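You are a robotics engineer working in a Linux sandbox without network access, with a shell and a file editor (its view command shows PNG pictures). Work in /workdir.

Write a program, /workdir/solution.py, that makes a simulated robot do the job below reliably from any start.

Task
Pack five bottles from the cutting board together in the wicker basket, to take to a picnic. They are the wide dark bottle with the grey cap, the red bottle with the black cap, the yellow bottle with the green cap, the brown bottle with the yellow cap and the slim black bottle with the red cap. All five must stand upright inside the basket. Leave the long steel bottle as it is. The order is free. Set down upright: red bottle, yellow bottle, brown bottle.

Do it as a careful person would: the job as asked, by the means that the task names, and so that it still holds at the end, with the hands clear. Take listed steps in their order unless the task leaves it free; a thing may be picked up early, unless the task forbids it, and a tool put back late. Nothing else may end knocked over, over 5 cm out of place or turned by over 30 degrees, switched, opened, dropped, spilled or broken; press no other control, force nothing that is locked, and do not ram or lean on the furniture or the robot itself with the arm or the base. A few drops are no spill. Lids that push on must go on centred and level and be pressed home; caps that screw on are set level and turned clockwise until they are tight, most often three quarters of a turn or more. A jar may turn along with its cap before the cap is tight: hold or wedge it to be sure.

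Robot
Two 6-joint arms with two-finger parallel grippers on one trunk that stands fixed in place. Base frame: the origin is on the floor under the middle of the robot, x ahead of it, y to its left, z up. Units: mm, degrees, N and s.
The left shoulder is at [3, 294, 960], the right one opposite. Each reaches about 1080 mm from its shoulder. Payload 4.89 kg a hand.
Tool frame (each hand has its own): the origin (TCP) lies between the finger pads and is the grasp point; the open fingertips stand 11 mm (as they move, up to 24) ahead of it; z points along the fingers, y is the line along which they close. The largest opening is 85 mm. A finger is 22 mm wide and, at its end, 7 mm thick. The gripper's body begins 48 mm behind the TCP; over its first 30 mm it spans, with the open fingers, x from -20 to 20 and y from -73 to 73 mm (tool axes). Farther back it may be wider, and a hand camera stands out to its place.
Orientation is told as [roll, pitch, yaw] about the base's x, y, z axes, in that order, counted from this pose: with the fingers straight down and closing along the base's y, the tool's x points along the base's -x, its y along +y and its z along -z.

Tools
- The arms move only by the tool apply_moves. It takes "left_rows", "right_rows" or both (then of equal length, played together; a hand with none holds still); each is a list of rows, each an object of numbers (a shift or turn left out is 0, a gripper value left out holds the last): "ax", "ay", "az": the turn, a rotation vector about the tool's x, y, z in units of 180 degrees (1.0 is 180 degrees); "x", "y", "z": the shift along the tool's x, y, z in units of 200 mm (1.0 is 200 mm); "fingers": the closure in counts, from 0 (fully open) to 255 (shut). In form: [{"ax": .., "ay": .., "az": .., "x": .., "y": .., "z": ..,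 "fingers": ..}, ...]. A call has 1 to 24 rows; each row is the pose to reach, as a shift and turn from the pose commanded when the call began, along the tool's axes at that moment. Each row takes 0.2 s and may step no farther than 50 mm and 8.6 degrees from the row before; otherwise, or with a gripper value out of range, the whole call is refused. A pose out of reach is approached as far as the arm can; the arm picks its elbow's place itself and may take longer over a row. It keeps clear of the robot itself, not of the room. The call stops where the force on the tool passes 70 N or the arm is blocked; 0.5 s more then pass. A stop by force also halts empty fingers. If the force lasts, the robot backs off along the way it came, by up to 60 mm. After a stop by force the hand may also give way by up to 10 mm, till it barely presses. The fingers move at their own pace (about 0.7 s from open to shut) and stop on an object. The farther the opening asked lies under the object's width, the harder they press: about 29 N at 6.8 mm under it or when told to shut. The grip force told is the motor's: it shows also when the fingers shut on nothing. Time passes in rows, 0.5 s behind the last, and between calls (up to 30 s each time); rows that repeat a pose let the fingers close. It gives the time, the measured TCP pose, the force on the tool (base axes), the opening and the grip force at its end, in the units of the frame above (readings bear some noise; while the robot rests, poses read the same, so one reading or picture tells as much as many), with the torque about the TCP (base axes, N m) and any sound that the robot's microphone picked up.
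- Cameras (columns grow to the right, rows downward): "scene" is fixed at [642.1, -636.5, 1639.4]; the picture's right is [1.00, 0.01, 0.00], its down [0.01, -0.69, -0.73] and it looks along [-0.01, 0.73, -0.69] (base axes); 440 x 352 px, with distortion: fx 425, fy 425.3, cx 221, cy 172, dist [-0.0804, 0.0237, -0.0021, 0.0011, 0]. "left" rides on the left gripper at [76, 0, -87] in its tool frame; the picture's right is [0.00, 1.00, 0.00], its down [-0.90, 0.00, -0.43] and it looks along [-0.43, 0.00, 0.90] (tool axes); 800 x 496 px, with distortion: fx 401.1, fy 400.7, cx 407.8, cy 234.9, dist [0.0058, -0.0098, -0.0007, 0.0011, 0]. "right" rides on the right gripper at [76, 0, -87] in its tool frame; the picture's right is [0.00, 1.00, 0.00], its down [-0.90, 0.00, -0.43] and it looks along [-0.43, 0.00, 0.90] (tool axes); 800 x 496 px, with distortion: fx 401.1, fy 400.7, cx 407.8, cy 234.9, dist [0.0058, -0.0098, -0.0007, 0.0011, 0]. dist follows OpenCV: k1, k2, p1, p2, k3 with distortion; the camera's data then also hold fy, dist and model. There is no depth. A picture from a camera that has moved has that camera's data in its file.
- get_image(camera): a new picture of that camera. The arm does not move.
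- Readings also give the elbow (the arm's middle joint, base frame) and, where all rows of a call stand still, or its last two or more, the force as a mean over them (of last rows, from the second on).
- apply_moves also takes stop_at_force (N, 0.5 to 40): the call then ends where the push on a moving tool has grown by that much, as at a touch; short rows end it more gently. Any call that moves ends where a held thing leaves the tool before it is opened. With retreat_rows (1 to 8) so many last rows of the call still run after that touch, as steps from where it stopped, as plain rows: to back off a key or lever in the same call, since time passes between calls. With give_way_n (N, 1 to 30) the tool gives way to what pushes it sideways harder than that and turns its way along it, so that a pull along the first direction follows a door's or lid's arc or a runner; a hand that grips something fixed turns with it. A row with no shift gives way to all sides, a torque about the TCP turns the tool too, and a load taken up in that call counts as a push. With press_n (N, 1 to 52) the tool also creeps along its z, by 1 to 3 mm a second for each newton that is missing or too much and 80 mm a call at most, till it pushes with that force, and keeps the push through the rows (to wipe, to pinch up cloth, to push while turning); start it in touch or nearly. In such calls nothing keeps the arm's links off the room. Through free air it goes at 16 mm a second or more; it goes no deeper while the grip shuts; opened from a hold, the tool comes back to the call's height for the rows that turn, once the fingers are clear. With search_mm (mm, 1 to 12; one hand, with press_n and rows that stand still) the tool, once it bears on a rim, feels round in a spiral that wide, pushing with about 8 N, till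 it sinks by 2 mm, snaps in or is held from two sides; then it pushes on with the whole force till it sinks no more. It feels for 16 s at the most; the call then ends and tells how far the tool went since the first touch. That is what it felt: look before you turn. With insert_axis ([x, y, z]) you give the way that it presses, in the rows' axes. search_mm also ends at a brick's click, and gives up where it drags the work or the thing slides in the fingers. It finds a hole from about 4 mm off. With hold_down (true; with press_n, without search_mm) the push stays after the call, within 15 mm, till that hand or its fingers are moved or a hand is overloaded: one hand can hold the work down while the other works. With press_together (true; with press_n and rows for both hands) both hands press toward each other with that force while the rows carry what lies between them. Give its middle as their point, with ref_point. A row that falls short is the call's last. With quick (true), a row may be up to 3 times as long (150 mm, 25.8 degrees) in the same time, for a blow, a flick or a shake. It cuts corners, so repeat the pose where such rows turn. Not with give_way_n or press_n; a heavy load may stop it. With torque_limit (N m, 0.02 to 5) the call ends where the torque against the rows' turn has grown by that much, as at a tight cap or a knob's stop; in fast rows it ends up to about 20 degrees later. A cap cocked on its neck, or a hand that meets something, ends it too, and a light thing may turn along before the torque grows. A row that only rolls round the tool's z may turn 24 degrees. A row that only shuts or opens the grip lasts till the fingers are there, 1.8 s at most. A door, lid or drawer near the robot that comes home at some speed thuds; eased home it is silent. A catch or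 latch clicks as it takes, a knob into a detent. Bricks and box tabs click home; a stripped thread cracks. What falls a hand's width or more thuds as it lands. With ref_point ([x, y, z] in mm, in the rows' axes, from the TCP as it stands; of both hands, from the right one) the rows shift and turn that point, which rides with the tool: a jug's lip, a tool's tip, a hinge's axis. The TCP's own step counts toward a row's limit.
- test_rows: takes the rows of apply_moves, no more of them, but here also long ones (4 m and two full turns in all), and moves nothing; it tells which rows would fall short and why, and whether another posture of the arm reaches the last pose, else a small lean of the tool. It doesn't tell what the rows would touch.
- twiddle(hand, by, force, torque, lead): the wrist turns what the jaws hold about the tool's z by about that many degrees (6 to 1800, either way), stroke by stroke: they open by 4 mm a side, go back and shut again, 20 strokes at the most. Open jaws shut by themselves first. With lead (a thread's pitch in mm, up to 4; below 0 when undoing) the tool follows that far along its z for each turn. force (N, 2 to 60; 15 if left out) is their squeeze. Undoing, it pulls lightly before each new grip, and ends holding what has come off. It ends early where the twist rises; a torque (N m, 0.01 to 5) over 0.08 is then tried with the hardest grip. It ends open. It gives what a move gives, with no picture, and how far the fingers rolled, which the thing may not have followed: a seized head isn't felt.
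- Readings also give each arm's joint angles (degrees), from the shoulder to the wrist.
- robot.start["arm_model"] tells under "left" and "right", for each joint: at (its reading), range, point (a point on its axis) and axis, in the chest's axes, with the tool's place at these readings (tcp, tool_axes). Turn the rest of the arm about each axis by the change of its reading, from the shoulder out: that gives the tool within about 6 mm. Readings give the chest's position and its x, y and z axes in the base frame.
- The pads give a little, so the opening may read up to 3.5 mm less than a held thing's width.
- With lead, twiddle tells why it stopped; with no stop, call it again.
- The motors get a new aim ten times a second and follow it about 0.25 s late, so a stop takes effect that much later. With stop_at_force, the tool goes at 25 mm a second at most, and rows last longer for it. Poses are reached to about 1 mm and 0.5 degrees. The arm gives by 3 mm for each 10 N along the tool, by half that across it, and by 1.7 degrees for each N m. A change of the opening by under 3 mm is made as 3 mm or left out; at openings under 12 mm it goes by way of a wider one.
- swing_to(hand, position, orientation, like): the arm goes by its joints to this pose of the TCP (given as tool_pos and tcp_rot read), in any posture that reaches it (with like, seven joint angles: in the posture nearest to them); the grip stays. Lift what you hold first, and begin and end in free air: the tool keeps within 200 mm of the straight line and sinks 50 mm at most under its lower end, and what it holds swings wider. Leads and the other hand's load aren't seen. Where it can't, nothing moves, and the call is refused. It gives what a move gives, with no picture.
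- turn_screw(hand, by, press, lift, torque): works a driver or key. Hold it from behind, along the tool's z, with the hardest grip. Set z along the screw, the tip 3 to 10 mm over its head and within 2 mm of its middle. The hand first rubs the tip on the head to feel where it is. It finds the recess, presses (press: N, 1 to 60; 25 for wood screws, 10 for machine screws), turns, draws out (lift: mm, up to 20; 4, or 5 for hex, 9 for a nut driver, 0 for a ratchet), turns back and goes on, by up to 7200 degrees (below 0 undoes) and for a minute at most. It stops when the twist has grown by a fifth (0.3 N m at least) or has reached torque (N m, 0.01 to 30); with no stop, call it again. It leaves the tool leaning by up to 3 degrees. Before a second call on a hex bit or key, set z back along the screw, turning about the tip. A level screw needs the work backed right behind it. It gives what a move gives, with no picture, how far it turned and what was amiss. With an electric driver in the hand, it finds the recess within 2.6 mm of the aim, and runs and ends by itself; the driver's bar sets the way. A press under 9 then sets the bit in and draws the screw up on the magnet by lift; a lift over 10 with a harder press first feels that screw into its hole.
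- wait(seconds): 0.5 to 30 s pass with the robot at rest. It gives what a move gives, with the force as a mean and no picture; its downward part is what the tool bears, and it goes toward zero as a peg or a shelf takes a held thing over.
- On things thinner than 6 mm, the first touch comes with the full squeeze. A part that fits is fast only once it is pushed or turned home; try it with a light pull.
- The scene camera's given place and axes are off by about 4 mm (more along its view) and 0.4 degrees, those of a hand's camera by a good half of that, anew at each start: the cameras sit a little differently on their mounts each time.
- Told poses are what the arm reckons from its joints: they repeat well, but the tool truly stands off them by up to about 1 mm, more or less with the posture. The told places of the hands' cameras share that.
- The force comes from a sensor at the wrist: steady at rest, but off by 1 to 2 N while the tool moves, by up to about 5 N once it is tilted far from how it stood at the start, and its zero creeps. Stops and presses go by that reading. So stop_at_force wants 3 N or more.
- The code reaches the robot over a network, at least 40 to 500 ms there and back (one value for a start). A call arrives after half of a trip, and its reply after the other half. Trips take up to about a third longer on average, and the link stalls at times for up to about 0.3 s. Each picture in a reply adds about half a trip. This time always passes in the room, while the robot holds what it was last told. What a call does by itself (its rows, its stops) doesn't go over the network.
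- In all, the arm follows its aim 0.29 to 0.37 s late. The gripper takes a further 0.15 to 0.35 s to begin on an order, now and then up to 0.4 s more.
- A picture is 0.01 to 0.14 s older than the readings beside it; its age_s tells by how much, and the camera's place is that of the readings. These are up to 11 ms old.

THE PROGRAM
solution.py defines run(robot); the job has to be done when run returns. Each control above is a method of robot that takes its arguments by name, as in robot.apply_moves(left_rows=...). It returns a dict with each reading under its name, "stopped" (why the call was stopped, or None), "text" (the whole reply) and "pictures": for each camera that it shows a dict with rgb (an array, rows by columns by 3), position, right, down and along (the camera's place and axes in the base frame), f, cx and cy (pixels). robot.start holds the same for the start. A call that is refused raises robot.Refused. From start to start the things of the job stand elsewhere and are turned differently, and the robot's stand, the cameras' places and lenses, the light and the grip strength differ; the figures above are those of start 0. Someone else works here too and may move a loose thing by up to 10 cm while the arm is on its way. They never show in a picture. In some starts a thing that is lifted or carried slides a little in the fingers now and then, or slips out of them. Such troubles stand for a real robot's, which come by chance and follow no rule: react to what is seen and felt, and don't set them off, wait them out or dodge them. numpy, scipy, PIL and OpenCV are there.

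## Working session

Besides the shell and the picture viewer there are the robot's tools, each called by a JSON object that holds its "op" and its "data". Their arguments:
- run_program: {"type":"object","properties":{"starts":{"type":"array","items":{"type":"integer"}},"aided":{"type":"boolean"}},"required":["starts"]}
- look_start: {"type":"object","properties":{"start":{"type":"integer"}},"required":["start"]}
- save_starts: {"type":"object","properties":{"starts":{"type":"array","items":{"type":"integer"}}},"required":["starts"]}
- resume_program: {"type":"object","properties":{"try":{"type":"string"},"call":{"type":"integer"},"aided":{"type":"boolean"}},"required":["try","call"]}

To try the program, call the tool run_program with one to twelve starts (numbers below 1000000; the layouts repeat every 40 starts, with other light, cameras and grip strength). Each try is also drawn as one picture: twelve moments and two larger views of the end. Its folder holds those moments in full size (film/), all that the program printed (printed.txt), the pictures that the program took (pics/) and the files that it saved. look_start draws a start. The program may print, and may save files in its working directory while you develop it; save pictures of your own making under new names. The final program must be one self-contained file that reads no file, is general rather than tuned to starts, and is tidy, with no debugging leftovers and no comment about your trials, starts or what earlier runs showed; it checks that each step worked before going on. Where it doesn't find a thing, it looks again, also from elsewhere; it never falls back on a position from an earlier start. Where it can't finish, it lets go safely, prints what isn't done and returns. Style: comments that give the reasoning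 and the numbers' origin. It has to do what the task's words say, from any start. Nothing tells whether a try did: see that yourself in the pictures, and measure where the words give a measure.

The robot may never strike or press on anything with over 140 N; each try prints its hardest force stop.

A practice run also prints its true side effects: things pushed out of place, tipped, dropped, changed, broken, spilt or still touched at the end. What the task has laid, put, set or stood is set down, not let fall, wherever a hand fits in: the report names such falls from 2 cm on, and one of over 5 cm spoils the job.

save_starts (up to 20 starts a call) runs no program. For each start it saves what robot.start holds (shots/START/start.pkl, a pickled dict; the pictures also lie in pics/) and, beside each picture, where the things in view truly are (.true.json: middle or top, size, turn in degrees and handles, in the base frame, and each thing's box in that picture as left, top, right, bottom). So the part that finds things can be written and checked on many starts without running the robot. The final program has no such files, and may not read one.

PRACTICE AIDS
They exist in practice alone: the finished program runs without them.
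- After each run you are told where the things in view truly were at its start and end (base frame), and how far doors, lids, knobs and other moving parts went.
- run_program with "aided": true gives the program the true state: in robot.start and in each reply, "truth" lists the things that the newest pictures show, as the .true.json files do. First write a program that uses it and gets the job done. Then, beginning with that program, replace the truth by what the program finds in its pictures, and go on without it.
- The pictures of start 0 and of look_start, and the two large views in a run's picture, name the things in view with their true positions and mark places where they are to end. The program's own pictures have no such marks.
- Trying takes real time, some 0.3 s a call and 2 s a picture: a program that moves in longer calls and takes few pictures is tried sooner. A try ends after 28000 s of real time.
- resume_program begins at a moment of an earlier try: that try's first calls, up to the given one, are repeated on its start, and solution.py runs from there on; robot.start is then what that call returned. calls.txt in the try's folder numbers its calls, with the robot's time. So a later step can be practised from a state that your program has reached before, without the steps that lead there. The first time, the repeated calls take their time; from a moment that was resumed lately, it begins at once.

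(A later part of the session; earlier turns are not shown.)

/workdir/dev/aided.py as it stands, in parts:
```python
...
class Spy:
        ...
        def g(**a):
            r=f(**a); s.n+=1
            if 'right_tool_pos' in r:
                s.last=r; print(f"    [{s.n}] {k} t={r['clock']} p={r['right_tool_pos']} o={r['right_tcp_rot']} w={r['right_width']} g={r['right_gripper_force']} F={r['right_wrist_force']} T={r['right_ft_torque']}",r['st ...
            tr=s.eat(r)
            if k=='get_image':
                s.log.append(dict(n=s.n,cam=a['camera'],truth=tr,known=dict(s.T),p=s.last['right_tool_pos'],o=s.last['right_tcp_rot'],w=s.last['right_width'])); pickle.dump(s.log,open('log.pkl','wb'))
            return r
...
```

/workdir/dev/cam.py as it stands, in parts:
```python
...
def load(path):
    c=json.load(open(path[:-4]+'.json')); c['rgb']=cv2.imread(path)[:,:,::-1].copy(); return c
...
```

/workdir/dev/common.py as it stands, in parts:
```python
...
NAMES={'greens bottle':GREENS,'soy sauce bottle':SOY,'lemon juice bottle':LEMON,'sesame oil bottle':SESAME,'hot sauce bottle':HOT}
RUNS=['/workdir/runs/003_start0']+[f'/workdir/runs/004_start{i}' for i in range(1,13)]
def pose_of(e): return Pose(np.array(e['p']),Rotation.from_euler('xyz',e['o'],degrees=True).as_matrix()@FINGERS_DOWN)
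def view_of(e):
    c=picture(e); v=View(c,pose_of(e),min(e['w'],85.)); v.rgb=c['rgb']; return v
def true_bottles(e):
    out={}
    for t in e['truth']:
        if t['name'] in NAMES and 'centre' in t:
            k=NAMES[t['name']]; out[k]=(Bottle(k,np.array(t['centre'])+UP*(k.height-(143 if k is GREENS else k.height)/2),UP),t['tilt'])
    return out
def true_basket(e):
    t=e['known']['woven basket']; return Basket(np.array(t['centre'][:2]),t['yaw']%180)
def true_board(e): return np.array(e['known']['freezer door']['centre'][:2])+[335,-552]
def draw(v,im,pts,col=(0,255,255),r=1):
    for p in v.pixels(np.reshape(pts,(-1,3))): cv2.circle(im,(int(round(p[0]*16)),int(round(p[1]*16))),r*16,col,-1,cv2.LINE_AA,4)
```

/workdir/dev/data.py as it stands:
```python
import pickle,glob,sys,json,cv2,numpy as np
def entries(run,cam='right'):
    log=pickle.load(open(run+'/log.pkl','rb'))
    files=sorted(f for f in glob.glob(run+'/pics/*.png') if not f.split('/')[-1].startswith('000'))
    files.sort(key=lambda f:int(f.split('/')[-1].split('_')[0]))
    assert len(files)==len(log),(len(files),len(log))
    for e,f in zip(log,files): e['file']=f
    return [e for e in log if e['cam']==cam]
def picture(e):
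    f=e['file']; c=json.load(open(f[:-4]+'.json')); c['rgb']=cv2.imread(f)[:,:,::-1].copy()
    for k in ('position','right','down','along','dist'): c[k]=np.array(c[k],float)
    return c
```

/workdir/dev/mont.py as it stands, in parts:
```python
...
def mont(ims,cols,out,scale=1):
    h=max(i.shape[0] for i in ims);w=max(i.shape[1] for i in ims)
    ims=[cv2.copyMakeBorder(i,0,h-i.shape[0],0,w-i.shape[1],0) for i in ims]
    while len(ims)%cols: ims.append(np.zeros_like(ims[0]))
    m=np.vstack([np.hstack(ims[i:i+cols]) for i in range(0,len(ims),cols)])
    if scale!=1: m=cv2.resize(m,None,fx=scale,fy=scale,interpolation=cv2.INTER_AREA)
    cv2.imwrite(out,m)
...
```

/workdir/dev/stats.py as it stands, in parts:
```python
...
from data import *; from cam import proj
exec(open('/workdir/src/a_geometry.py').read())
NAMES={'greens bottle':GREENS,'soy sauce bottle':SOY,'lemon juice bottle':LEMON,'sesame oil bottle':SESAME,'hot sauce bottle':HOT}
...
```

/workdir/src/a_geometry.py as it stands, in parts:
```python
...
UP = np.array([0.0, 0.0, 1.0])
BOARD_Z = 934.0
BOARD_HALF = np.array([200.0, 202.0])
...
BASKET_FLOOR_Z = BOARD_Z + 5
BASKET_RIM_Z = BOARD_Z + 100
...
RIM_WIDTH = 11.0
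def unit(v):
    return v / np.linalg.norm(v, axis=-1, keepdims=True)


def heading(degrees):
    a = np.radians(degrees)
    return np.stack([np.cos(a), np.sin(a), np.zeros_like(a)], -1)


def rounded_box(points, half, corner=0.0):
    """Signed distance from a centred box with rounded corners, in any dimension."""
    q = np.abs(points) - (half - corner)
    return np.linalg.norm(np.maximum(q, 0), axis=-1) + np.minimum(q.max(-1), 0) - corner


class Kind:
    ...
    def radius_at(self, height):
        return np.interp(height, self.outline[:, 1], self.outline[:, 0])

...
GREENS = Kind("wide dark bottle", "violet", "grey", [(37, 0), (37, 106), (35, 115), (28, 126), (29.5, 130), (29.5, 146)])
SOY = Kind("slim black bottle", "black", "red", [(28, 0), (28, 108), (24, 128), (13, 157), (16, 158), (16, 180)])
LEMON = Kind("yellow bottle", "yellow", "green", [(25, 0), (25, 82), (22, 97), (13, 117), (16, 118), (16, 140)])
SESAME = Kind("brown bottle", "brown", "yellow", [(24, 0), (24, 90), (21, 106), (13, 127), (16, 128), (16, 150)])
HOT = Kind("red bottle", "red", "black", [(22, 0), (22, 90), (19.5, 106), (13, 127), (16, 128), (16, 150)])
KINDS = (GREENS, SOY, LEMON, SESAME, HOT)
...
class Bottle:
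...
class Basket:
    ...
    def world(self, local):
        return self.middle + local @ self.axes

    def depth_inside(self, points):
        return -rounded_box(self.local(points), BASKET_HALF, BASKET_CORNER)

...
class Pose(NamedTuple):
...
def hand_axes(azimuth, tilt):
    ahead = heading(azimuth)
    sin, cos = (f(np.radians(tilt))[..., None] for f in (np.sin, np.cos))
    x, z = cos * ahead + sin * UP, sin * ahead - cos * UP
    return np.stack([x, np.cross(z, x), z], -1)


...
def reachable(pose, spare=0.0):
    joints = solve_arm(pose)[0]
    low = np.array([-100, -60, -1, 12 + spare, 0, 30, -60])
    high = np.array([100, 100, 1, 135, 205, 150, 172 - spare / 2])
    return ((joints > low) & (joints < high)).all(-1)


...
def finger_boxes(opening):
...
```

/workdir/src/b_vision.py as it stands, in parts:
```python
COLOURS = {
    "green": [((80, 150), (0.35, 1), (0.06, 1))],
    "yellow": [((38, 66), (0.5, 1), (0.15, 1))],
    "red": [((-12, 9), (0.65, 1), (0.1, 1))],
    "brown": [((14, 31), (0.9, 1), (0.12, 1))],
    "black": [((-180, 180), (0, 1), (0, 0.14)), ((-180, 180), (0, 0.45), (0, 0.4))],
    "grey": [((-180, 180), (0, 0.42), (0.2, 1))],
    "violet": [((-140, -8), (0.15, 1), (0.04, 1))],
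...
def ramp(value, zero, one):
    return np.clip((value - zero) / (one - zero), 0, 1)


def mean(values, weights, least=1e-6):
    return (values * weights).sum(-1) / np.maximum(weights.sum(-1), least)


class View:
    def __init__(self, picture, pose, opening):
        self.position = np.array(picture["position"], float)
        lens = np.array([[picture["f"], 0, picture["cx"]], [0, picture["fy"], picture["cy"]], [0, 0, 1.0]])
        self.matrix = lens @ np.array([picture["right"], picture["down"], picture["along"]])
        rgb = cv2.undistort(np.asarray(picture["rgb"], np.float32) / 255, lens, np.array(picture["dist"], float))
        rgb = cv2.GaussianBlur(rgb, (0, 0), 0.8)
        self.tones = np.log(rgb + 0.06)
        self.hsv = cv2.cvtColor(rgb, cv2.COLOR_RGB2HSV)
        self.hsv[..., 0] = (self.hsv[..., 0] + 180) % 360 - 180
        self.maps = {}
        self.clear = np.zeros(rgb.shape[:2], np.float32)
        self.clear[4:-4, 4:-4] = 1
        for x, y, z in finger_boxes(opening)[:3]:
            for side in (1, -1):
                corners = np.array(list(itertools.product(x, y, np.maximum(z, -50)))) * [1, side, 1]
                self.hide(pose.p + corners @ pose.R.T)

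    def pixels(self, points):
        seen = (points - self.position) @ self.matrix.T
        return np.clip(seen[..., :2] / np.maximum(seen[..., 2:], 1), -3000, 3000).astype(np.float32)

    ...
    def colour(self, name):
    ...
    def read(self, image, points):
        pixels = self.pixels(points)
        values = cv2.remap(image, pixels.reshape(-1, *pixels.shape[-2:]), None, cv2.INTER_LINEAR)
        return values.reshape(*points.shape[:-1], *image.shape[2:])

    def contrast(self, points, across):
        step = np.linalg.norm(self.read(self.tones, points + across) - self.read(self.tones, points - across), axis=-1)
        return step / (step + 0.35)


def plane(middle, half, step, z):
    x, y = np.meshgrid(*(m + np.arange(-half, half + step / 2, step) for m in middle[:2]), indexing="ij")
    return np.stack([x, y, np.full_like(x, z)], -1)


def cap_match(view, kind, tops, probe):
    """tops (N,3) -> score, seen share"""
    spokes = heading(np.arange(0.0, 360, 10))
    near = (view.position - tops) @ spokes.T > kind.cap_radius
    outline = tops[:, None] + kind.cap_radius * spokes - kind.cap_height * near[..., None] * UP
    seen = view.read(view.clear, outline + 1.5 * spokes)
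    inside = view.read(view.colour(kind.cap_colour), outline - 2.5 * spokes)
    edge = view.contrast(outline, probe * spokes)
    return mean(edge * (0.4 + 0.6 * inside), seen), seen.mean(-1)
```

```bash
cd /workdir && python - <<'E'
s=open('src/a_geometry.py').read()
s=s.replace("(13, 157), (16, 158), (16, 180)","(13, 157), (15.7, 160), (15.7, 180)").replace("(13, 117), (16, 118), (16, 140)","(13, 117), (15.7, 120), (15.7, 140)").replace("(13, 127), (16, 128), (16, 150)","(13, 127), (15.7, 130), (15.7, 150)")
open('src/a_geometry.py','w').write(s)
s=open('src/b_vision.py').read()
s=s[:s.index('def cap_match')]
s=s.replace("for x, y, z in finger_boxes(opening)[:3]:","for x, y, z in finger_boxes(opening):").replace("np.maximum(z, -50)","np.maximum(z, -70)")
s+='''class Match(NamedTuple):
    score: np.ndarray
    seen: np.ndarray


def match_bottle(view, kind, tops, axes, probe):
    """tops, axes (N,3)"""
    toward = view.position - tops
    side = unit(np.cross(axes, toward) + [1e-6, 0, 0])
    frame = np.stack([np.cross(side, axes), side, axes], -2)
    out, _, above = np.einsum("nij,nj->in", frame, toward)[..., None]

    def place(radius, angle, depth):
        return tops[:, None] + (radius[..., None] * heading(angle) - depth[..., None] * UP) @ frame

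    angle = np.arange(5.0, 360, 10)
    facing = out * np.cos(np.radians(angle)) > kind.cap_radius
    depth = kind.cap_height * np.where(above > -kind.cap_height, facing & ((above > 0) | (np.arange(36) % 2 == 0)), ~facing)
    outline = place(np.full(36, kind.cap_radius), angle, depth)
    centre = place(np.zeros(1), np.zeros(1), np.full(1, kind.cap_height / 2))
    spokes = heading(angle) @ frame
    seen = view.read(view.clear, outline + 1.5 * spokes)
    fill = view.read(view.colour(kind.cap_colour), centre + 0.7 * (outline - centre))
    edge = view.contrast(outline, probe * spokes)
    cap = mean(edge * (0.4 + 0.6 * fill), seen) * ramp(mean(fill, seen), 0, 0.7)

    angle, height = (a.ravel() for a in np.meshgrid(np.arange(15.0, 360, 30), np.linspace(0.58, 0.82, 4) * kind.height))
    radius, depth = kind.radius_at(height), kind.height - height
    slope = (kind.radius_at(height - 3) - kind.radius_at(height + 3)) / 6
    rays = unit(np.stack([out, 0 * out, above], -1) - radius[:, None] * heading(angle) + depth[:, None] * UP)
    shown = np.maximum((rays * (heading(angle) + slope[:, None] * UP)).sum(-1), 0)
    for level in (0, kind.cap_height):
        crossing = radius[:, None] * heading(angle) + rays * ((depth - level) / np.maximum(rays[..., 2], 1e-3))[..., None]
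        shown *= np.linalg.norm(crossing[..., :2], axis=-1) > kind.cap_radius + 2
    skin = place(radius, angle, depth)
    shown *= view.read(view.clear, skin)
    body = ((view.read(view.colour(kind.body_colour), skin) * shown).sum(-1) + 0.3) / (shown.sum(-1) + 0.6)
    return Match(cap * ramp(body, 0.05, 0.6), seen.mean(-1))


def best_standing(view, kind, places, probe):
    tops = places.reshape(-1, 3)
    match = match_bottle(view, kind, tops, np.broadcast_to(UP, tops.shape), probe)
    best = np.argmax(match.score * ramp(match.seen, 0.3, 0.6))
    return Bottle(kind, tops[best], UP), Match(match.score[best], match.seen[best])


def refit_standing(view, bottle, reach):
    for half, step, probe in ((reach, 1.5, 1.5), (1.5, 0.3, 0.7)):
        bottle, match = best_standing(view, bottle.kind, plane(bottle.top, half, step, bottle.top[2]), probe)
    return bottle, match


def likely_tops(view, kind, middle, half):
    tops = plane(middle, half, 2.5, BOARD_Z + 2.5 + kind.height)
    cap = cv2.blur(view.read(view.colour(kind.cap_colour), tops), (7, 7))
    body = cv2.blur(view.read(view.colour(kind.body_colour), tops - 0.25 * kind.height * UP), (3, 3))
    reach = 2 * int(kind.radius / 2.5) + 3
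    return tops[(cap > 0.5) & (cv2.dilate(body, np.ones((reach, reach))) > 0.4)]
'''
open('src/b_vision.py','w').write(s)
E
cat > dev/t3.py <<'E'
from common import *
import time
from multiprocessing import Pool
def do(run):
    out=[]
    for i,e in enumerate(entries(run)):
        tb=true_bottles(e); v=view_of(e); bd=true_board(e); pose=pose_of(e)
        for n,k in NAMES.items():
            t0=time.time(); tops=likely_tops(v,k,bd,260)
            t=e['known'][n]; b,tilt=tb.get(k,(Bottle(k,np.array(t['centre'])+UP*k.height/2,UP),t['tilt']))
            held=e['w']<2*k.cap_radius+3 and np.linalg.norm(pose.p-b.top)<30
            if held or tilt>3: continue
            fb,m=refit_standing(v,b,4.5)
            far=tops[np.linalg.norm((tops-b.top)[:,:2],axis=1)>12]; fs=0;ft=b.top
            if len(far):
                f,fm=best_standing(v,k,far,1.5); f,fm=refit_standing(v,f,1.5)
                if np.linalg.norm((f.top-b.top)[:2])>8: fs=fm.score*(fm.seen>.4); ft=f.top
            gate=np.linalg.norm((tops-b.top)[:,:2],axis=1).min() if len(tops) else 99
            out.append((RUNS.index(run),i,KINDS.index(k),m.score,m.seen,np.linalg.norm((fb.top-b.top)[:2]),fs,gate,len(tops),time.time()-t0,np.linalg.norm(v.position-b.top),*ft,k in tb))
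    return out
with Pool(2) as p: R=np.array(sum(p.map(do,RUNS),[]),float)
np.save('/workdir/dev/R3.npy',R)
np.set_printoptions(precision=2,suppress=True,linewidth=170)
for j,k in enumerate(KINDS):
    r=R[R[:,2]==j]; g=r[(r[:,4]>.7)&(r[:,-1]>0)]; s=g[g[:,1]<3]
    print(k.name,len(g),'true',np.percentile(g[:,3],[0,2,10,50]),'survey',np.percentile(s[:,3],[0,10,50]),'err',np.percentile(g[:,5],[50,90,100]),'false',np.percentile(r[:,6],[50,90,98,100]),'gate miss',(g[:,7]>5).sum(),'n',r[:,8].max(),'t',r[:,9].mean().round(2))
E
time OMP_NUM_THREADS=1 python dev/t3.py
```

```text
wide dark bottle 161 true [0.   0.06 0.49 0.67] survey [0.47 0.54 0.64] err [2.16 4.26 6.85] false [0.15 0.33 0.45 0.66] gate miss 13 n 5758.0 t 0.05
slim black bottle 133 true [0.   0.44 0.56 0.7 ] survey [0.52 0.55 0.62] err [2.18 4.03 8.49] false [0.16 0.35 0.5  0.63] gate miss 1 n 702.0 t 0.05
yellow bottle 195 true [0.   0.16 0.53 0.67] survey [0.48 0.53 0.59] err [2.12 4.26 8.49] false [0.12 0.36 0.48 0.6 ] gate miss 4 n 186.0 t 0.03
brown bottle 146 true [0.   0.15 0.44 0.62] survey [0.4  0.44 0.52] err [2.37 4.41 8.49] false [0.14 0.32 0.39 0.5 ] gate miss 2 n 620.0 t 0.02
red bottle 182 true [0.   0.18 0.46 0.66] survey [0.5  0.55 0.62] err [2.34 3.65 8.49] false [0.29 0.43 0.5  0.6 ] gate miss 11 n 3598.0 t 0.03
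real	0m42.155s
user	1m18.070s
sys	0m1.272s
```

```bash
cd /workdir && cat > dev/t4.py <<'E'
from common import *
R=np.load('/workdir/dev/R3.npy'); mode=sys.argv[1]
if mode=='true':
    g=R[(R[:,4]>.7)&(R[:,-1]>0)]; g=g[np.array([entries(RUNS[int(r[0])])[int(r[1])]['w']>33 for r in g])]; g=g[np.argsort(g[:,3])][:24]
else: g=R[np.argsort(-R[:,6])][:24]
ims=[]
for r in g:
    e=entries(RUNS[int(r[0])])[int(r[1])]; v=view_of(e); k=KINDS[int(r[2])]; im=v.rgb[:,:,::-1].copy()
    if mode=='true': b=refit_standing(v,true_bottles(e)[k][0],4.5)[0]
    else: b=Bottle(k,r[11:14],UP)
    draw(v,im,b.top+k.cap_radius*b.spokes(24))
    c=v.pixels(b.top[None])[0]; im=cv2.getRectSubPix(im,(300,260),(float(c[0]),float(c[1])))
    cv2.putText(im,f'{int(r[0])}/{int(r[1])} {k.name[:6]} {r[3 if mode=="true" else 6]:.2f} w{e["w"]}',(3,16),0,.55,(0,255,0),2); ims.append(im)
mont(ims,6,'/workdir/dev/o%s.png'%('' if mode=='true' else '2'),1)
E
python dev/t4.py true; python dev/t4.py false
```

```text
(no output)
```

View /workdir/dev/o.png

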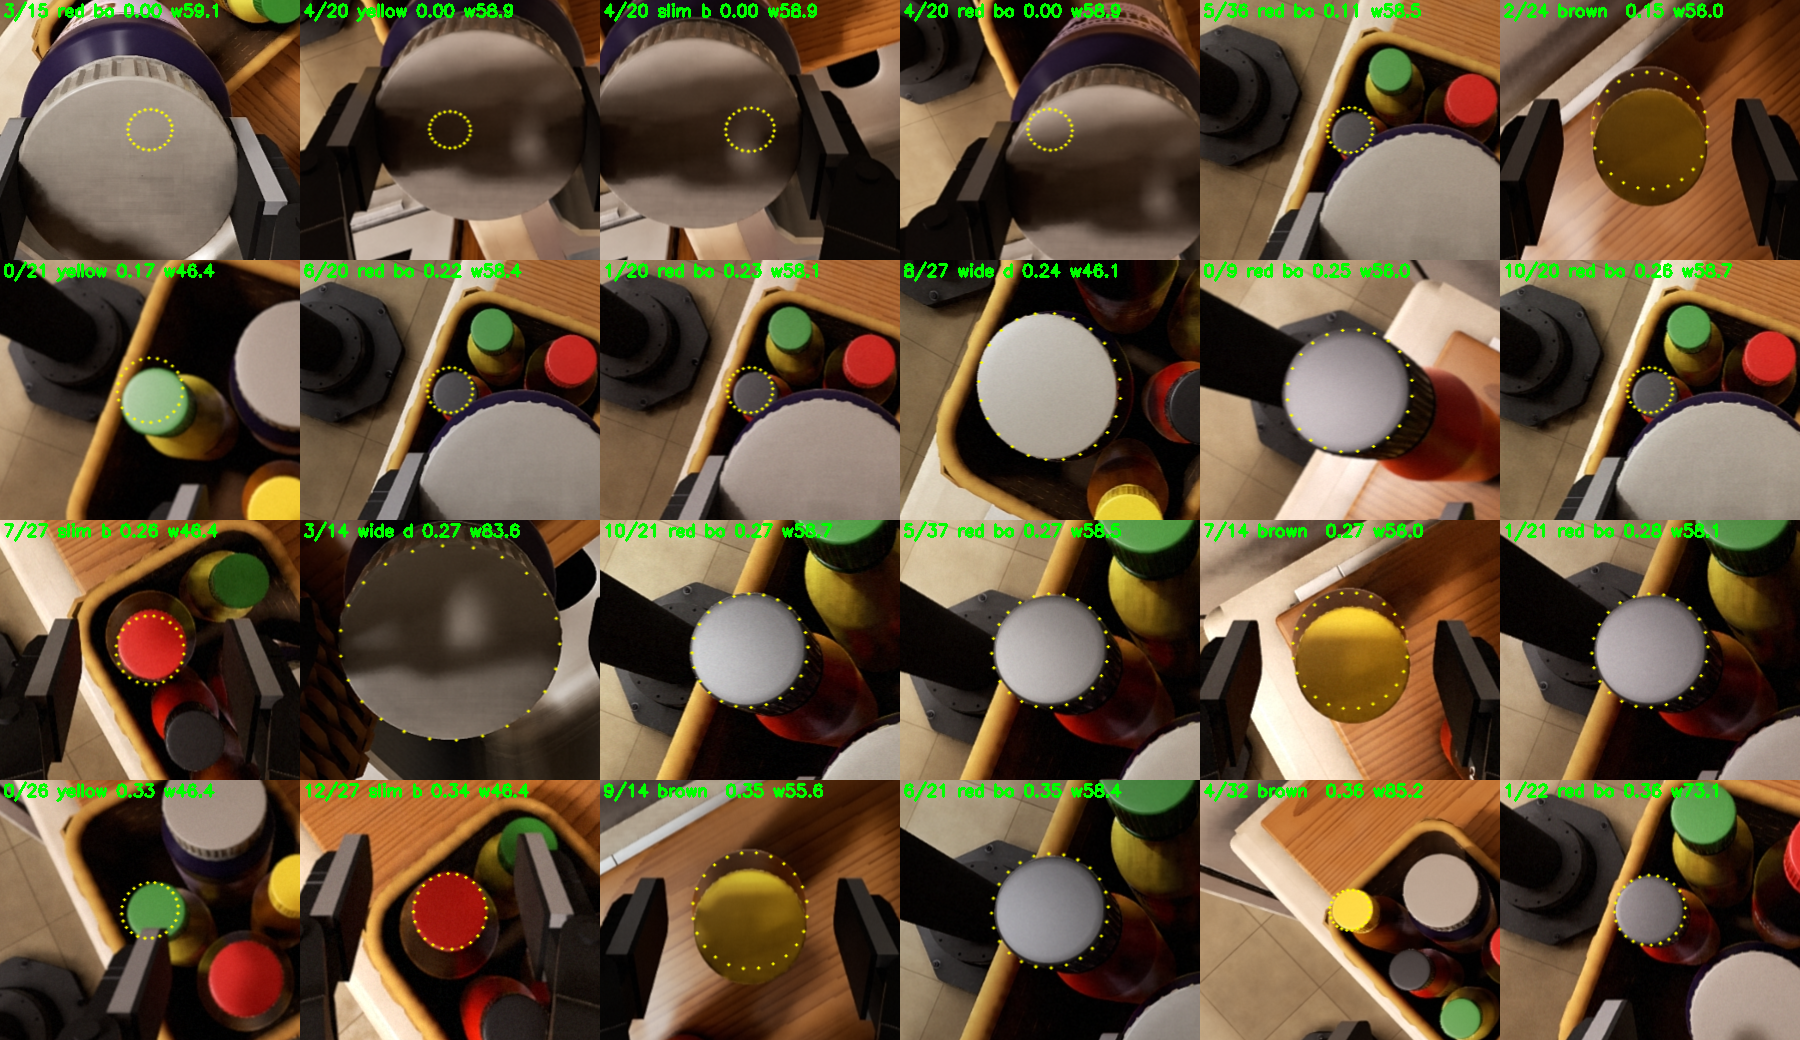

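View /workdir/dev/o2.png

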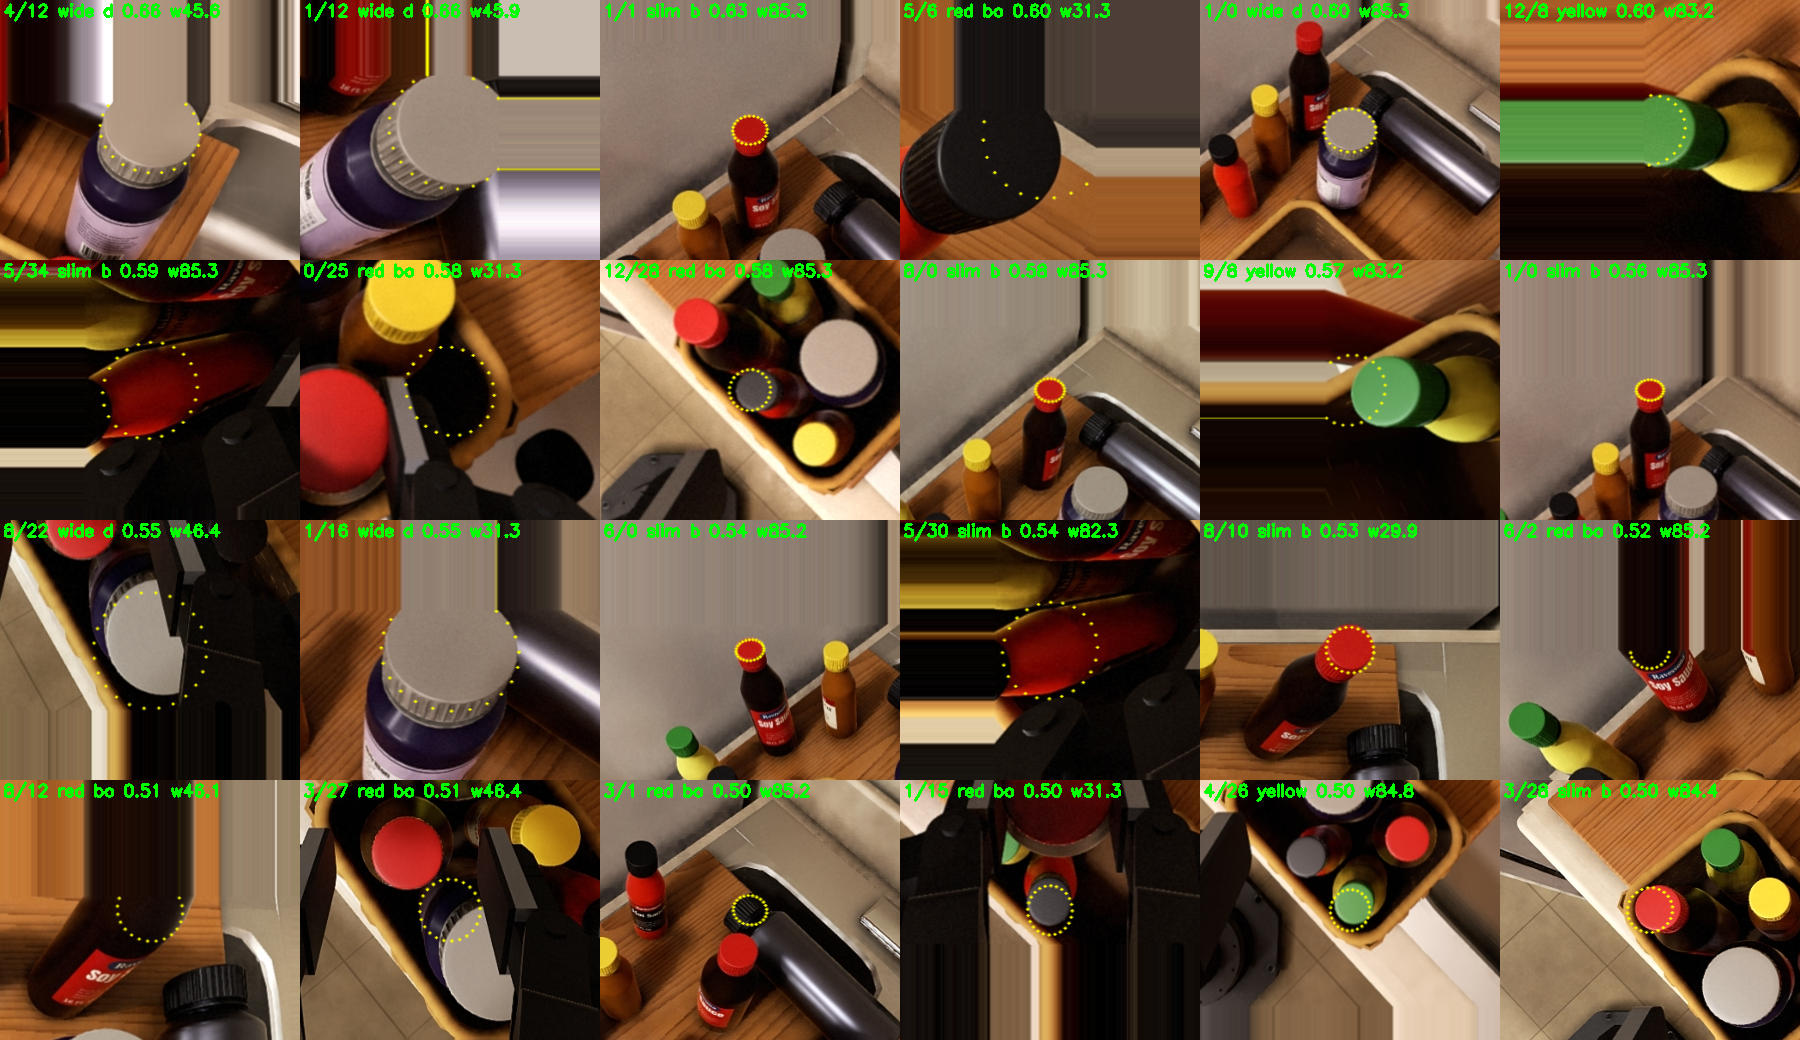

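```bash
cd /workdir && python - <<'E'
s=open('src/a_geometry.py').read()
s=s.replace('"red bottle", "red", "black", ','"red bottle", "red", "dull", ')
s=s.replace('''    def depth_inside(self''','''    def floor(self, point):
        return BASKET_FLOOR_Z if self.depth_inside(point) > 0 else BOARD_Z

    def depth_inside(self''')
open('src/a_geometry.py','w').write(s)
s=open('src/b_vision.py').read()
s=s[:s.index('class Match')]
s=s.replace('''    "black": [((-180, 180), (0, 1), (0, 0.14)), ((-180, 180), (0, 0.45), (0, 0.4))],
''','''    "black": [((-180, 180), (0, 1), (0, 0.16)), ((-180, 180), (0, 0.45), (0, 0.3))],
    "dull": [((-180, 180), (0, 1), (0, 0.14)), ((-180, 180), (0, 0.45), (0, 0.4)), ((-180, 180), (0, 0.15), (0, 1))],
''').replace("((80, 150), (0.35, 1)","((80, 150), (0.25, 1)").replace("((-12, 9), (0.65, 1)","((-12, 9), (0.6, 1)")
s+='''class Aspect:
    """How a batch of bottles stands to a camera."""

    def __init__(self, view, tops, axes):
        self.tops, toward = tops, view.position - tops
        side = unit(np.cross(axes, toward) + [1e-6, 0, 0])
        self.frame = np.stack([np.cross(side, axes), side, np.broadcast_to(axes, side.shape)], -2)
        self.camera = np.einsum("nij,nj->ni", self.frame, toward)[:, None]

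    def place(self, points):
        return self.tops[:, None] + points @ self.frame


def cap_match(view, kind, aspect, probe):
    spokes = heading(np.arange(5.0, 360, 10))
    above = aspect.camera[..., 2]
    facing = (aspect.camera * spokes).sum(-1) > kind.cap_radius
    lower = np.where(above > 0, facing, np.where(above < -kind.cap_height, ~facing, np.arange(36) % 2 == 0))
    outline = kind.cap_radius * spokes - kind.cap_height * lower[..., None] * UP
    seen = view.read(view.clear, aspect.place(outline + 1.5 * spokes))
    fill = view.read(view.colour(kind.cap_colour), aspect.place(0.7 * outline - 0.15 * kind.cap_height * UP))
    edge = view.contrast(aspect.place(outline), probe * spokes @ aspect.frame)
    return mean(edge * (0.4 + 0.6 * fill), seen) * ramp(mean(fill, seen), 0, 0.7), seen.mean(-1)


def body_match(view, kind, aspect):
    angle, height = (a.ravel() for a in np.meshgrid(np.arange(15.0, 360, 30), np.linspace(0.58, 0.82, 4) * kind.height))
    skin = kind.radius_at(height)[:, None] * heading(angle) + (height - kind.height)[:, None] * UP
    slope = (kind.radius_at(height - 3) - kind.radius_at(height + 3)) / 6
    rays = unit(aspect.camera - skin)
    shown = np.maximum((rays * (heading(angle) + slope[:, None] * UP)).sum(-1), 0)
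    for level in (0, -kind.cap_height):
        crossing = skin + rays * (level - skin[:, 2:]) / np.maximum(rays[..., 2:], 1e-3)
        shown *= np.linalg.norm(crossing[..., :2], axis=-1) > kind.cap_radius + 2
    shown *= view.read(view.clear, aspect.place(skin))
    fill = view.read(view.colour(kind.body_colour), aspect.place(skin))
    return ramp(((fill * shown).sum(-1) + 0.3) / (shown.sum(-1) + 0.6), 0.05, 0.55)


class Sighting(NamedTuple):
    bottle: Bottle
    score: float
    seen: float


def sight(view, bottle, reach=7.5):
    kind, top = bottle.kind, bottle.top
    for half, step, probe in ((reach, 1.5, 1.5), (1.5, 0.3, 0.7)):
        tops = plane(top, half, step, top[2]).reshape(-1, 3)
        scores, seen = cap_match(view, kind, Aspect(view, tops, bottle.axis), probe)
        top = tops[np.argmax(scores * ramp(seen, 0.2, 0.6))]
    aspect = Aspect(view, top[None], bottle.axis)
    score, seen = cap_match(view, kind, aspect, 1.0)
    return Sighting(Bottle(kind, top, bottle.axis), (score * body_match(view, kind, aspect))[0], seen[0])


def likely_standing(view, kind, board, basket):
    tops = plane(board, 260, 2.5, BOARD_Z + kind.height)
    tops[basket.depth_inside(tops) > 0, 2] = BASKET_FLOOR_Z + kind.height
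    cap = cv2.blur(view.read(view.colour(kind.cap_colour), tops), (7, 7))
    body = cv2.blur(view.read(view.colour(kind.body_colour), tops - 0.25 * kind.height * UP), (3, 3))
    reach = 2 * int(kind.radius / 2.5) + 3
    tops = tops[(cap > 0.5) & (cv2.dilate(body, np.ones((reach, reach))) > 0.3)]
    if not len(tops):
        return []
    aspect = Aspect(view, tops, UP)
    scores, seen = cap_match(view, kind, aspect, 1.5)
    scores *= body_match(view, kind, aspect) * (seen > 0.6)
    found = []
    while len(found) < 3 and scores.max() > 0.2:
        found.append(Bottle(kind, tops[scores.argmax()], UP))
        scores[np.linalg.norm(tops - found[-1].top, axis=1) < 14] = 0
    return found


def strongest_place(views, colour, middle, half, z, kernels):
    places = plane(middle, half, 4.0, z)
    evidence = sum((view.read(view.colour(colour), places) - 0.4) * view.read(view.clear, places) for view in views)
    scores = np.array([cv2.filter2D(evidence, -1, k.astype(np.float32), borderType=cv2.BORDER_CONSTANT) for k in kernels])
    which, *cell = np.unravel_index(scores.argmax(), scores.shape)
    return which, places[tuple(cell)][:2], scores.max() / len(views)


def find_board(views, middle):
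    beyond = rounded_box(plane([0, 0], 240, 4.0, 0)[..., :2], BOARD_HALF)
    kernel = np.where(np.abs(beyond) < 30, -np.sign(beyond), 0.0)
    _, board, score = strongest_place(views, "wood", middle, 480, BOARD_Z, [kernel / np.abs(kernel).sum()])
    return board, score


RIM = dict(half=np.array([97.5, 73.0]), corner=30.0, z=1031.0, r=5.0)


def rim_match(view, poses, probe):
    """poses (N,3) x, y, yaw"""
    half, corner = RIM["half"], RIM["corner"]
    line = heading(np.arange(2.0, 360, 4))[:, :2] * 100
    for _ in range(6):
        line *= 1 - rounded_box(line, half, corner)[:, None] / 130
    line = np.c_[line, np.zeros(len(line))]
    turns = Rotation.from_euler("z", -poses[:, 2:], degrees=True).as_matrix()
    points = line @ turns + np.c_[poses[:, :2], np.full(len(poses), RIM["z"])][:, None]
    across = unit(np.cross(np.roll(points, 1, 1) - np.roll(points, -1, 1), view.position - points))
    bright = view.tones[..., :2].mean(-1)
    edges = 0
    for side in (across, -across):
        step = view.read(bright, points + (RIM["r"] - probe) * side) - view.read(bright, points + (RIM["r"] + probe) * side)
        edges = edges + np.maximum(step, 0) / (np.abs(step) + 0.3) / 2
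    seen = view.read(view.clear, points)
    return mean(edges * (0.3 + 0.7 * view.read(view.colour("wicker"), points)), seen), seen.mean(-1)


def refit_basket(views, basket):
    pose = np.array([*basket.middle, basket.yaw])
    grid = np.array(list(itertools.product(np.arange(-3.0, 4), repeat=3))) * [1, 1, 0.7]
    for step, probe in ((2.0, 2.5), (0.7, 1.3), (0.25, 1.3)):
        scores, seen = np.moveaxis([rim_match(view, pose + step * grid, probe) for view in views], 0, -1)
        best = mean(scores, seen).argmax()
        pose = pose + step * grid[best]
    return Basket(pose[:2], pose[2]), mean(scores, seen)[best], seen[best].max()


def find_basket(views, board):
    yaws, cells = np.arange(0.0, 180, 5), plane([0, 0], 140, 4.0, 0)
    kernels = []
    for yaw in yaws:
        aside = np.abs(Basket(np.zeros(2), yaw).depth_inside(cells) + RIM_WIDTH / 2)
        kernels.append((aside < 5) - 0.5 * (np.abs(aside - 13) < 5))
    which, middle, _ = strongest_place(views, "wicker", board, 360, BASKET_RIM_Z, kernels)
    return refit_basket(views, Basket(middle, yaws[which]))
'''
open('src/b_vision.py','w').write(s)
E
cat > dev/t5.py <<'E'
from common import *
np.set_printoptions(precision=2,suppress=True,linewidth=170)
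D=[(view_of(e),true_basket(e)) for run in RUNS for e in entries(run)[:3:2]]
fits=[find_basket([v],b.middle+[130,82])[0] for v,b in D]
for it in range(2):
    def f(x):
        RIM.update(half=x[:2],corner=x[2],z=x[3],r=x[4])
        return -np.mean([rim_match(v,np.array([[*b.middle,b.yaw]]),1.0)[0] for (v,_),b in zip(D,fits)])
    x0=np.r_[RIM['half'],RIM['corner'],RIM['z'],RIM['r']]
    r=minimize(f,x0,method='Nelder-Mead',options=dict(initial_simplex=np.vstack([x0,x0+np.diag([1,1,3,2,.5])]),xatol=.05,fatol=1e-4)); f(r.x); print(r.x,r.fun)
    fits=[refit_basket([v],b)[0] for (v,_),b in zip(D,fits)]
E=np.array([[*(f.middle-b.middle),f.yaw-b.yaw] for f,(v,b) in zip(fits,D)]); print(E[::2].mean(0),E[1::2].mean(0),E.std(0),np.abs(E).max(0))
for run in RUNS:
    es=entries(run); v=view_of(es[0]); b,s=find_board([v],[830,0]); print(b-true_board(es[0]),round(s,2),end=' | ')
E
time python dev/t5.py
```

```text
[  97.41   72.63   31.52 1030.78    5.13] -0.5718333721160889
[  97.34   72.57   31.54 1030.94    5.15] -0.5739663243293762
[-0.01  0.84  0.01] [-1.97  0.69 -0.02] [1.78 1.5  0.2 ] [4.   4.   0.35]
[ 0. -2.] 0.24 | [-4. -4.] 0.26 | [-8. -4.] 0.23 | [-4.  0.] 0.27 | [-4.  0.] 0.29 | [-4. -2.] 0.3 | [-4. -2.] 0.28 | [0. 2.] 0.24 | [-4. -2.] 0.21 | [0. 4.] 0.27 | [ 0. -2.] 0.25 | [-4.  2.] 0.26 | [-6. -2.] 0.24 | 
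real	0m35.021s
user	0m34.673s
sys	0m0.477s
```

```bash
cd /workdir && cat > dev/t6.py <<'E'
from common import *
ims=[]
lat=[-0.41,-0.3,0.15,-0.54,-1.87,1.54,1.02,1.36,-1.29,0.74,1.37,-0.72,-1.48]
def offset(v,pose,w):
    y,z=np.meshgrid(np.arange(-4,13,.1),np.arange(-14,6.,1))
    prof=[]
    for s in (1,-1):
        P=pose.p+np.stack([11+0*y,s*(w/2+y),z],-1)@pose.R.T
        g=np.diff(v.read(v.tones,P).mean(-1),axis=1); prof.append(np.median(g,0))
    c=np.correlate(prof[0],prof[1],'full'); return (c.argmax()-len(prof[0])+1)*.05
for i,run in enumerate(RUNS):
    es=entries(run); out=[]
    for e in es[:9]:
        v=view_of(e); out.append(offset(v,pose_of(e),e['w']))
    print(i,lat[i],np.round(out,2),[int(e['w']) for e in es[:9]] if i==0 else '')
    if i<8:
      for e in (es[0],es[3]):
        v=view_of(e); pose=pose_of(e); y,z=np.meshgrid(np.arange(-62,62,.15),np.arange(25,-25.,-.3))
        ims.append(v.read(v.rgb[:,:,::-1].copy(),pose.p+np.stack([11+0*y,y,z],-1)@pose.R.T))
mont(ims,2,'/workdir/dev/o.png',.8)
E
time python dev/t6.py
```

```text
0 -0.41 [-0.45 -0.1  -0.2  -0.4   0.05 -0.15 -0.35 -0.05 -0.4 ] [85, 85, 85, 85, 85, 58, 58, 73, 56]
1 -0.3 [-0.05 -0.55 -0.45  0.65  0.35  0.6   0.6   0.3  -0.35] 
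2 0.15 [ 0.15 -0.2   0.1   0.   -0.15  0.05 -0.5  -0.05  0.2 ] 
3 -0.54 [ 0.5   0.5   0.    0.05 -0.05 -0.05  0.35 -0.05  0.45] 
4 -1.87 [-1.7  -1.35 -1.85 -1.85 -1.75 -1.7  -1.9  -1.95 -1.65] 
5 1.54 [1.3  1.95 1.55 1.75 1.55 1.5  1.5  1.3  1.65] 
6 1.02 [0.35 0.3  0.6  0.45 0.3  0.9  1.   1.   0.8 ] 
7 1.36 [1.05 0.95 0.8  0.85 0.65 0.65 0.95 0.95 0.6 ] 
8 -1.29 [-1.05 -1.   -0.8  -1.15 -0.9  -0.95 -1.25 -0.95 -1.2 ] 
9 0.74 [0.45 0.35 0.25 0.25 0.85 0.5  0.65 0.55 0.25] 
10 1.37 [0.9  0.85 0.9  1.35 1.05 1.2  1.65 1.7  0.85] 
11 -0.72 [-0.65 -1.   -0.95 -0.75 -0.35 -1.   -0.7  -0.75 -0.7 ] 
12 -1.48 [-1.45 -1.25 -1.   -1.5  -1.45 -1.5  -1.4  -1.35 -1.7 ] 
real	0m3.802s
user	0m4.012s
sys	0m0.413s
```

View /workdir/dev/o.png

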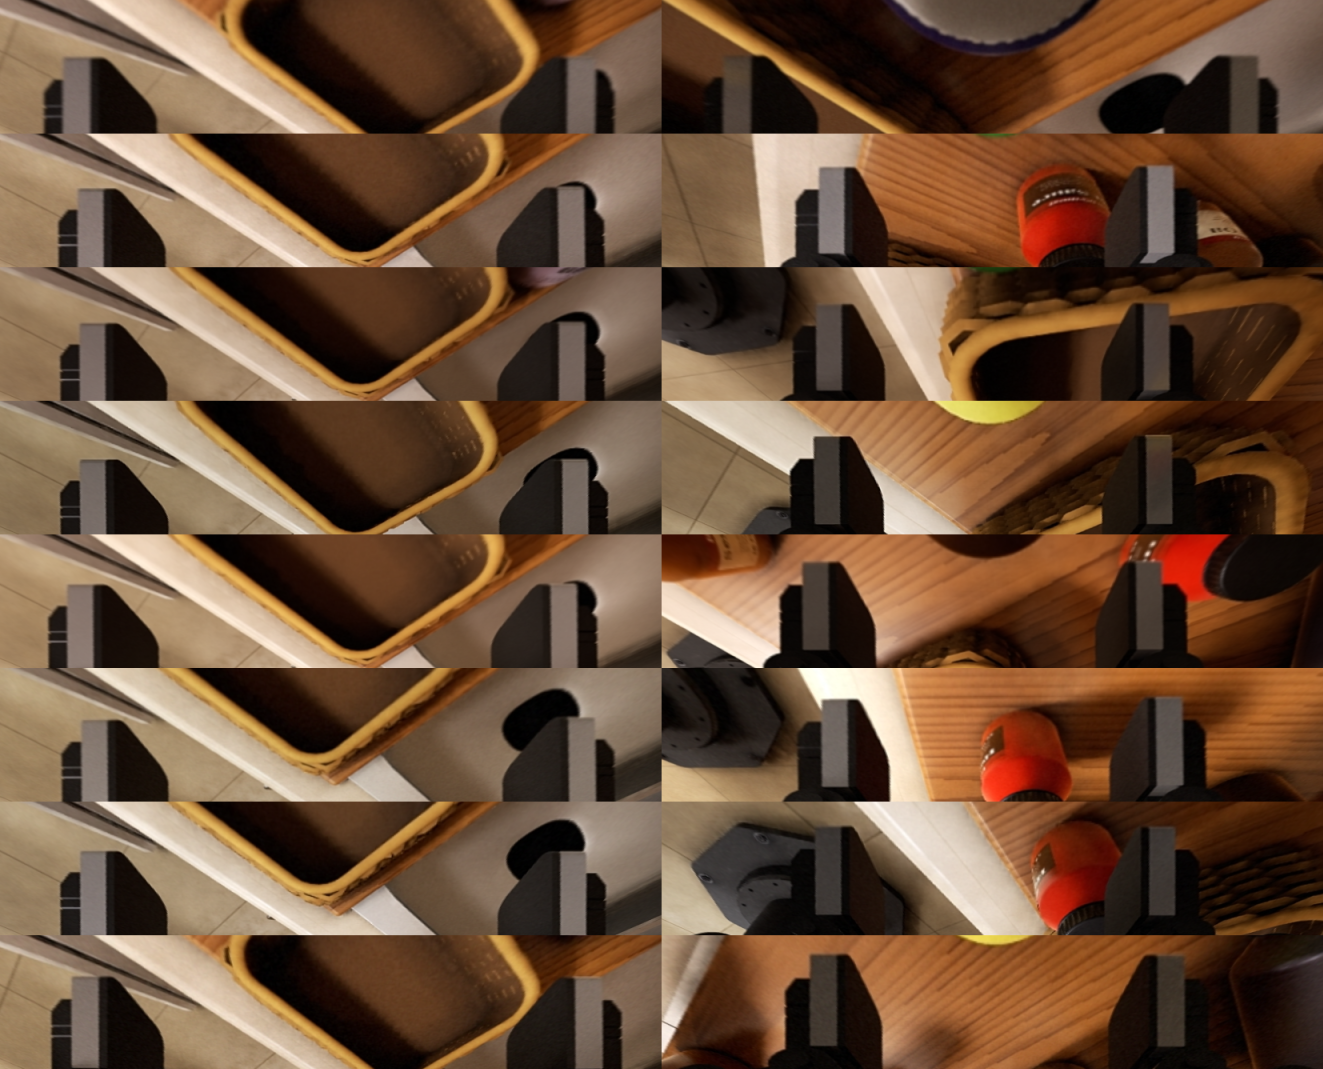

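```bash
cd /workdir && cat > dev/t7.py <<'E'
from common import *
e=entries(RUNS[2])[0]; v=view_of(e); p0=pose_of(e)
clear=cv2.erode(v.clear,np.ones((41,41)))
g=np.array([[x,y,z] for x in np.arange(-180,121,20.) for y in np.arange(-180,181,20.) for z in (1074,1114)])
bk=Basket(np.array([-128,-82.]),90); a=heading(np.arange(0,360,10.))[:,:2]; rim=np.c_[bk.world(np.sign(a)*[66,41]+a*31),np.full(36,1031.)]
def cover(P,pts): return v.read(clear,((pts-P.p)@P.R@p0.R.T+p0.p))>.5
res=[]
for dx in range(-260,-60,30):
 for dy in range(-240,1,30):
  for z in (1300,1340,1380,1420):
   for az in (20,35,50,65,80):
    for t in (30,35,40,45,50,55):
     R=hand_axes(np.array(az*1.),np.array(t*1.))
     bs=np.array([[x,y,0] for x in (800,865) for y in (-65,50)])
     if not reachable(Pose(bs+[dx,dy,z],np.broadcast_to(R,(4,3,3))),10).all(): continue
     P=Pose(np.array([dx,dy,z*1.]),R); res.append((cover(P,g).mean(),cover(P,rim).mean(),dx,dy,z,az,t))
res.sort(key=lambda r:-(r[0]+.3*r[1])); print(len(res))
for r in res[:12]: print(np.round(r,2))
for key in (lambda r:r[3]>=-60,lambda r:r[2]>=-140,lambda r:r[3]<=-210):
    print(); 
    for r in [r for r in res if key(r)][:4]: print(np.round(r,2))
E
python dev/t7.py | sed 's/  */ /g'; python - <<'E'
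import pickle
s=pickle.load(open('/workdir/shots/0/start.pkl','rb'))
m=s['arm_model']['right']; print(m.keys() if hasattr(m,'keys') else type(m)); 
js=m['joints'] if 'joints' in m else m
for j in js: print(j['range'],j['at'])
E
```

```text
4515
[ 1.00e+00 1.00e+00 -2.60e+02 -2.40e+02 1.38e+03 3.50e+01 5.50e+01]
[ 1.00e+00 1.00e+00 -2.60e+02 -2.40e+02 1.42e+03 3.50e+01 5.50e+01]
[ 1.00e+00 1.00e+00 -2.60e+02 -2.40e+02 1.42e+03 5.00e+01 5.50e+01]
[ 1.00e+00 1.00e+00 -2.60e+02 -2.10e+02 1.38e+03 3.50e+01 5.50e+01]
[ 1.00e+00 1.00e+00 -2.60e+02 -2.10e+02 1.38e+03 5.00e+01 5.50e+01]
[ 1.00e+00 1.00e+00 -2.60e+02 -2.10e+02 1.42e+03 3.50e+01 5.50e+01]
[ 1.00e+00 1.00e+00 -2.60e+02 -1.80e+02 1.38e+03 3.50e+01 5.50e+01]
[ 1.00e+00 1.00e+00 -2.60e+02 -1.80e+02 1.42e+03 3.50e+01 5.00e+01]
[ 1.00e+00 1.00e+00 -2.60e+02 -1.80e+02 1.42e+03 3.50e+01 5.50e+01]
[ 1.00e+00 1.00e+00 -2.60e+02 -1.50e+02 1.42e+03 3.50e+01 5.00e+01]
[ 1.00e+00 1.00e+00 -2.30e+02 -2.40e+02 1.38e+03 5.00e+01 5.50e+01]
[ 1.00e+00 1.00e+00 -2.30e+02 -2.40e+02 1.42e+03 5.00e+01 5.50e+01]

[ 8.80e-01 8.30e-01 -1.40e+02 -6.00e+01 1.38e+03 5.00e+01 3.50e+01]
[ 8.40e-01 9.20e-01 -2.30e+02 -6.00e+01 1.42e+03 5.00e+01 3.00e+01]
[ 8.90e-01 7.50e-01 -2.30e+02 -6.00e+01 1.42e+03 5.00e+01 3.50e+01]
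[ 8.70e-01 7.80e-01 -2.60e+02 -6.00e+01 1.42e+03 5.00e+01 3.50e+01]

[ 1.00e+00 1.00e+00 -1.40e+02 -2.40e+02 1.42e+03 6.50e+01 5.00e+01]
[ 1.00e+00 1.00e+00 -1.40e+02 -2.40e+02 1.38e+03 6.50e+01 5.00e+01]
[ 1.00e+00 1.00e+00 -1.40e+02 -2.10e+02 1.42e+03 6.50e+01 4.50e+01]
[ 1.00e+00 1.00e+00 -1.10e+02 -2.10e+02 1.42e+03 6.50e+01 4.50e+01]

[ 1.00e+00 1.00e+00 -2.60e+02 -2.40e+02 1.38e+03 3.50e+01 5.50e+01]
[ 1.00e+00 1.00e+00 -2.60e+02 -2.40e+02 1.42e+03 3.50e+01 5.50e+01]
[ 1.00e+00 1.00e+00 -2.60e+02 -2.40e+02 1.42e+03 5.00e+01 5.50e+01]
[ 1.00e+00 1.00e+00 -2.60e+02 -2.10e+02 1.38e+03 3.50e+01 5.50e+01]
dict_keys(['at', 'range', 'point', 'axis', 'slides', 'tcp', 'tool_axes'])Traceback (most recent call last):
  File "<stdin>", line 5, in <module>
TypeError: string indices must be integers, not 'str'
```

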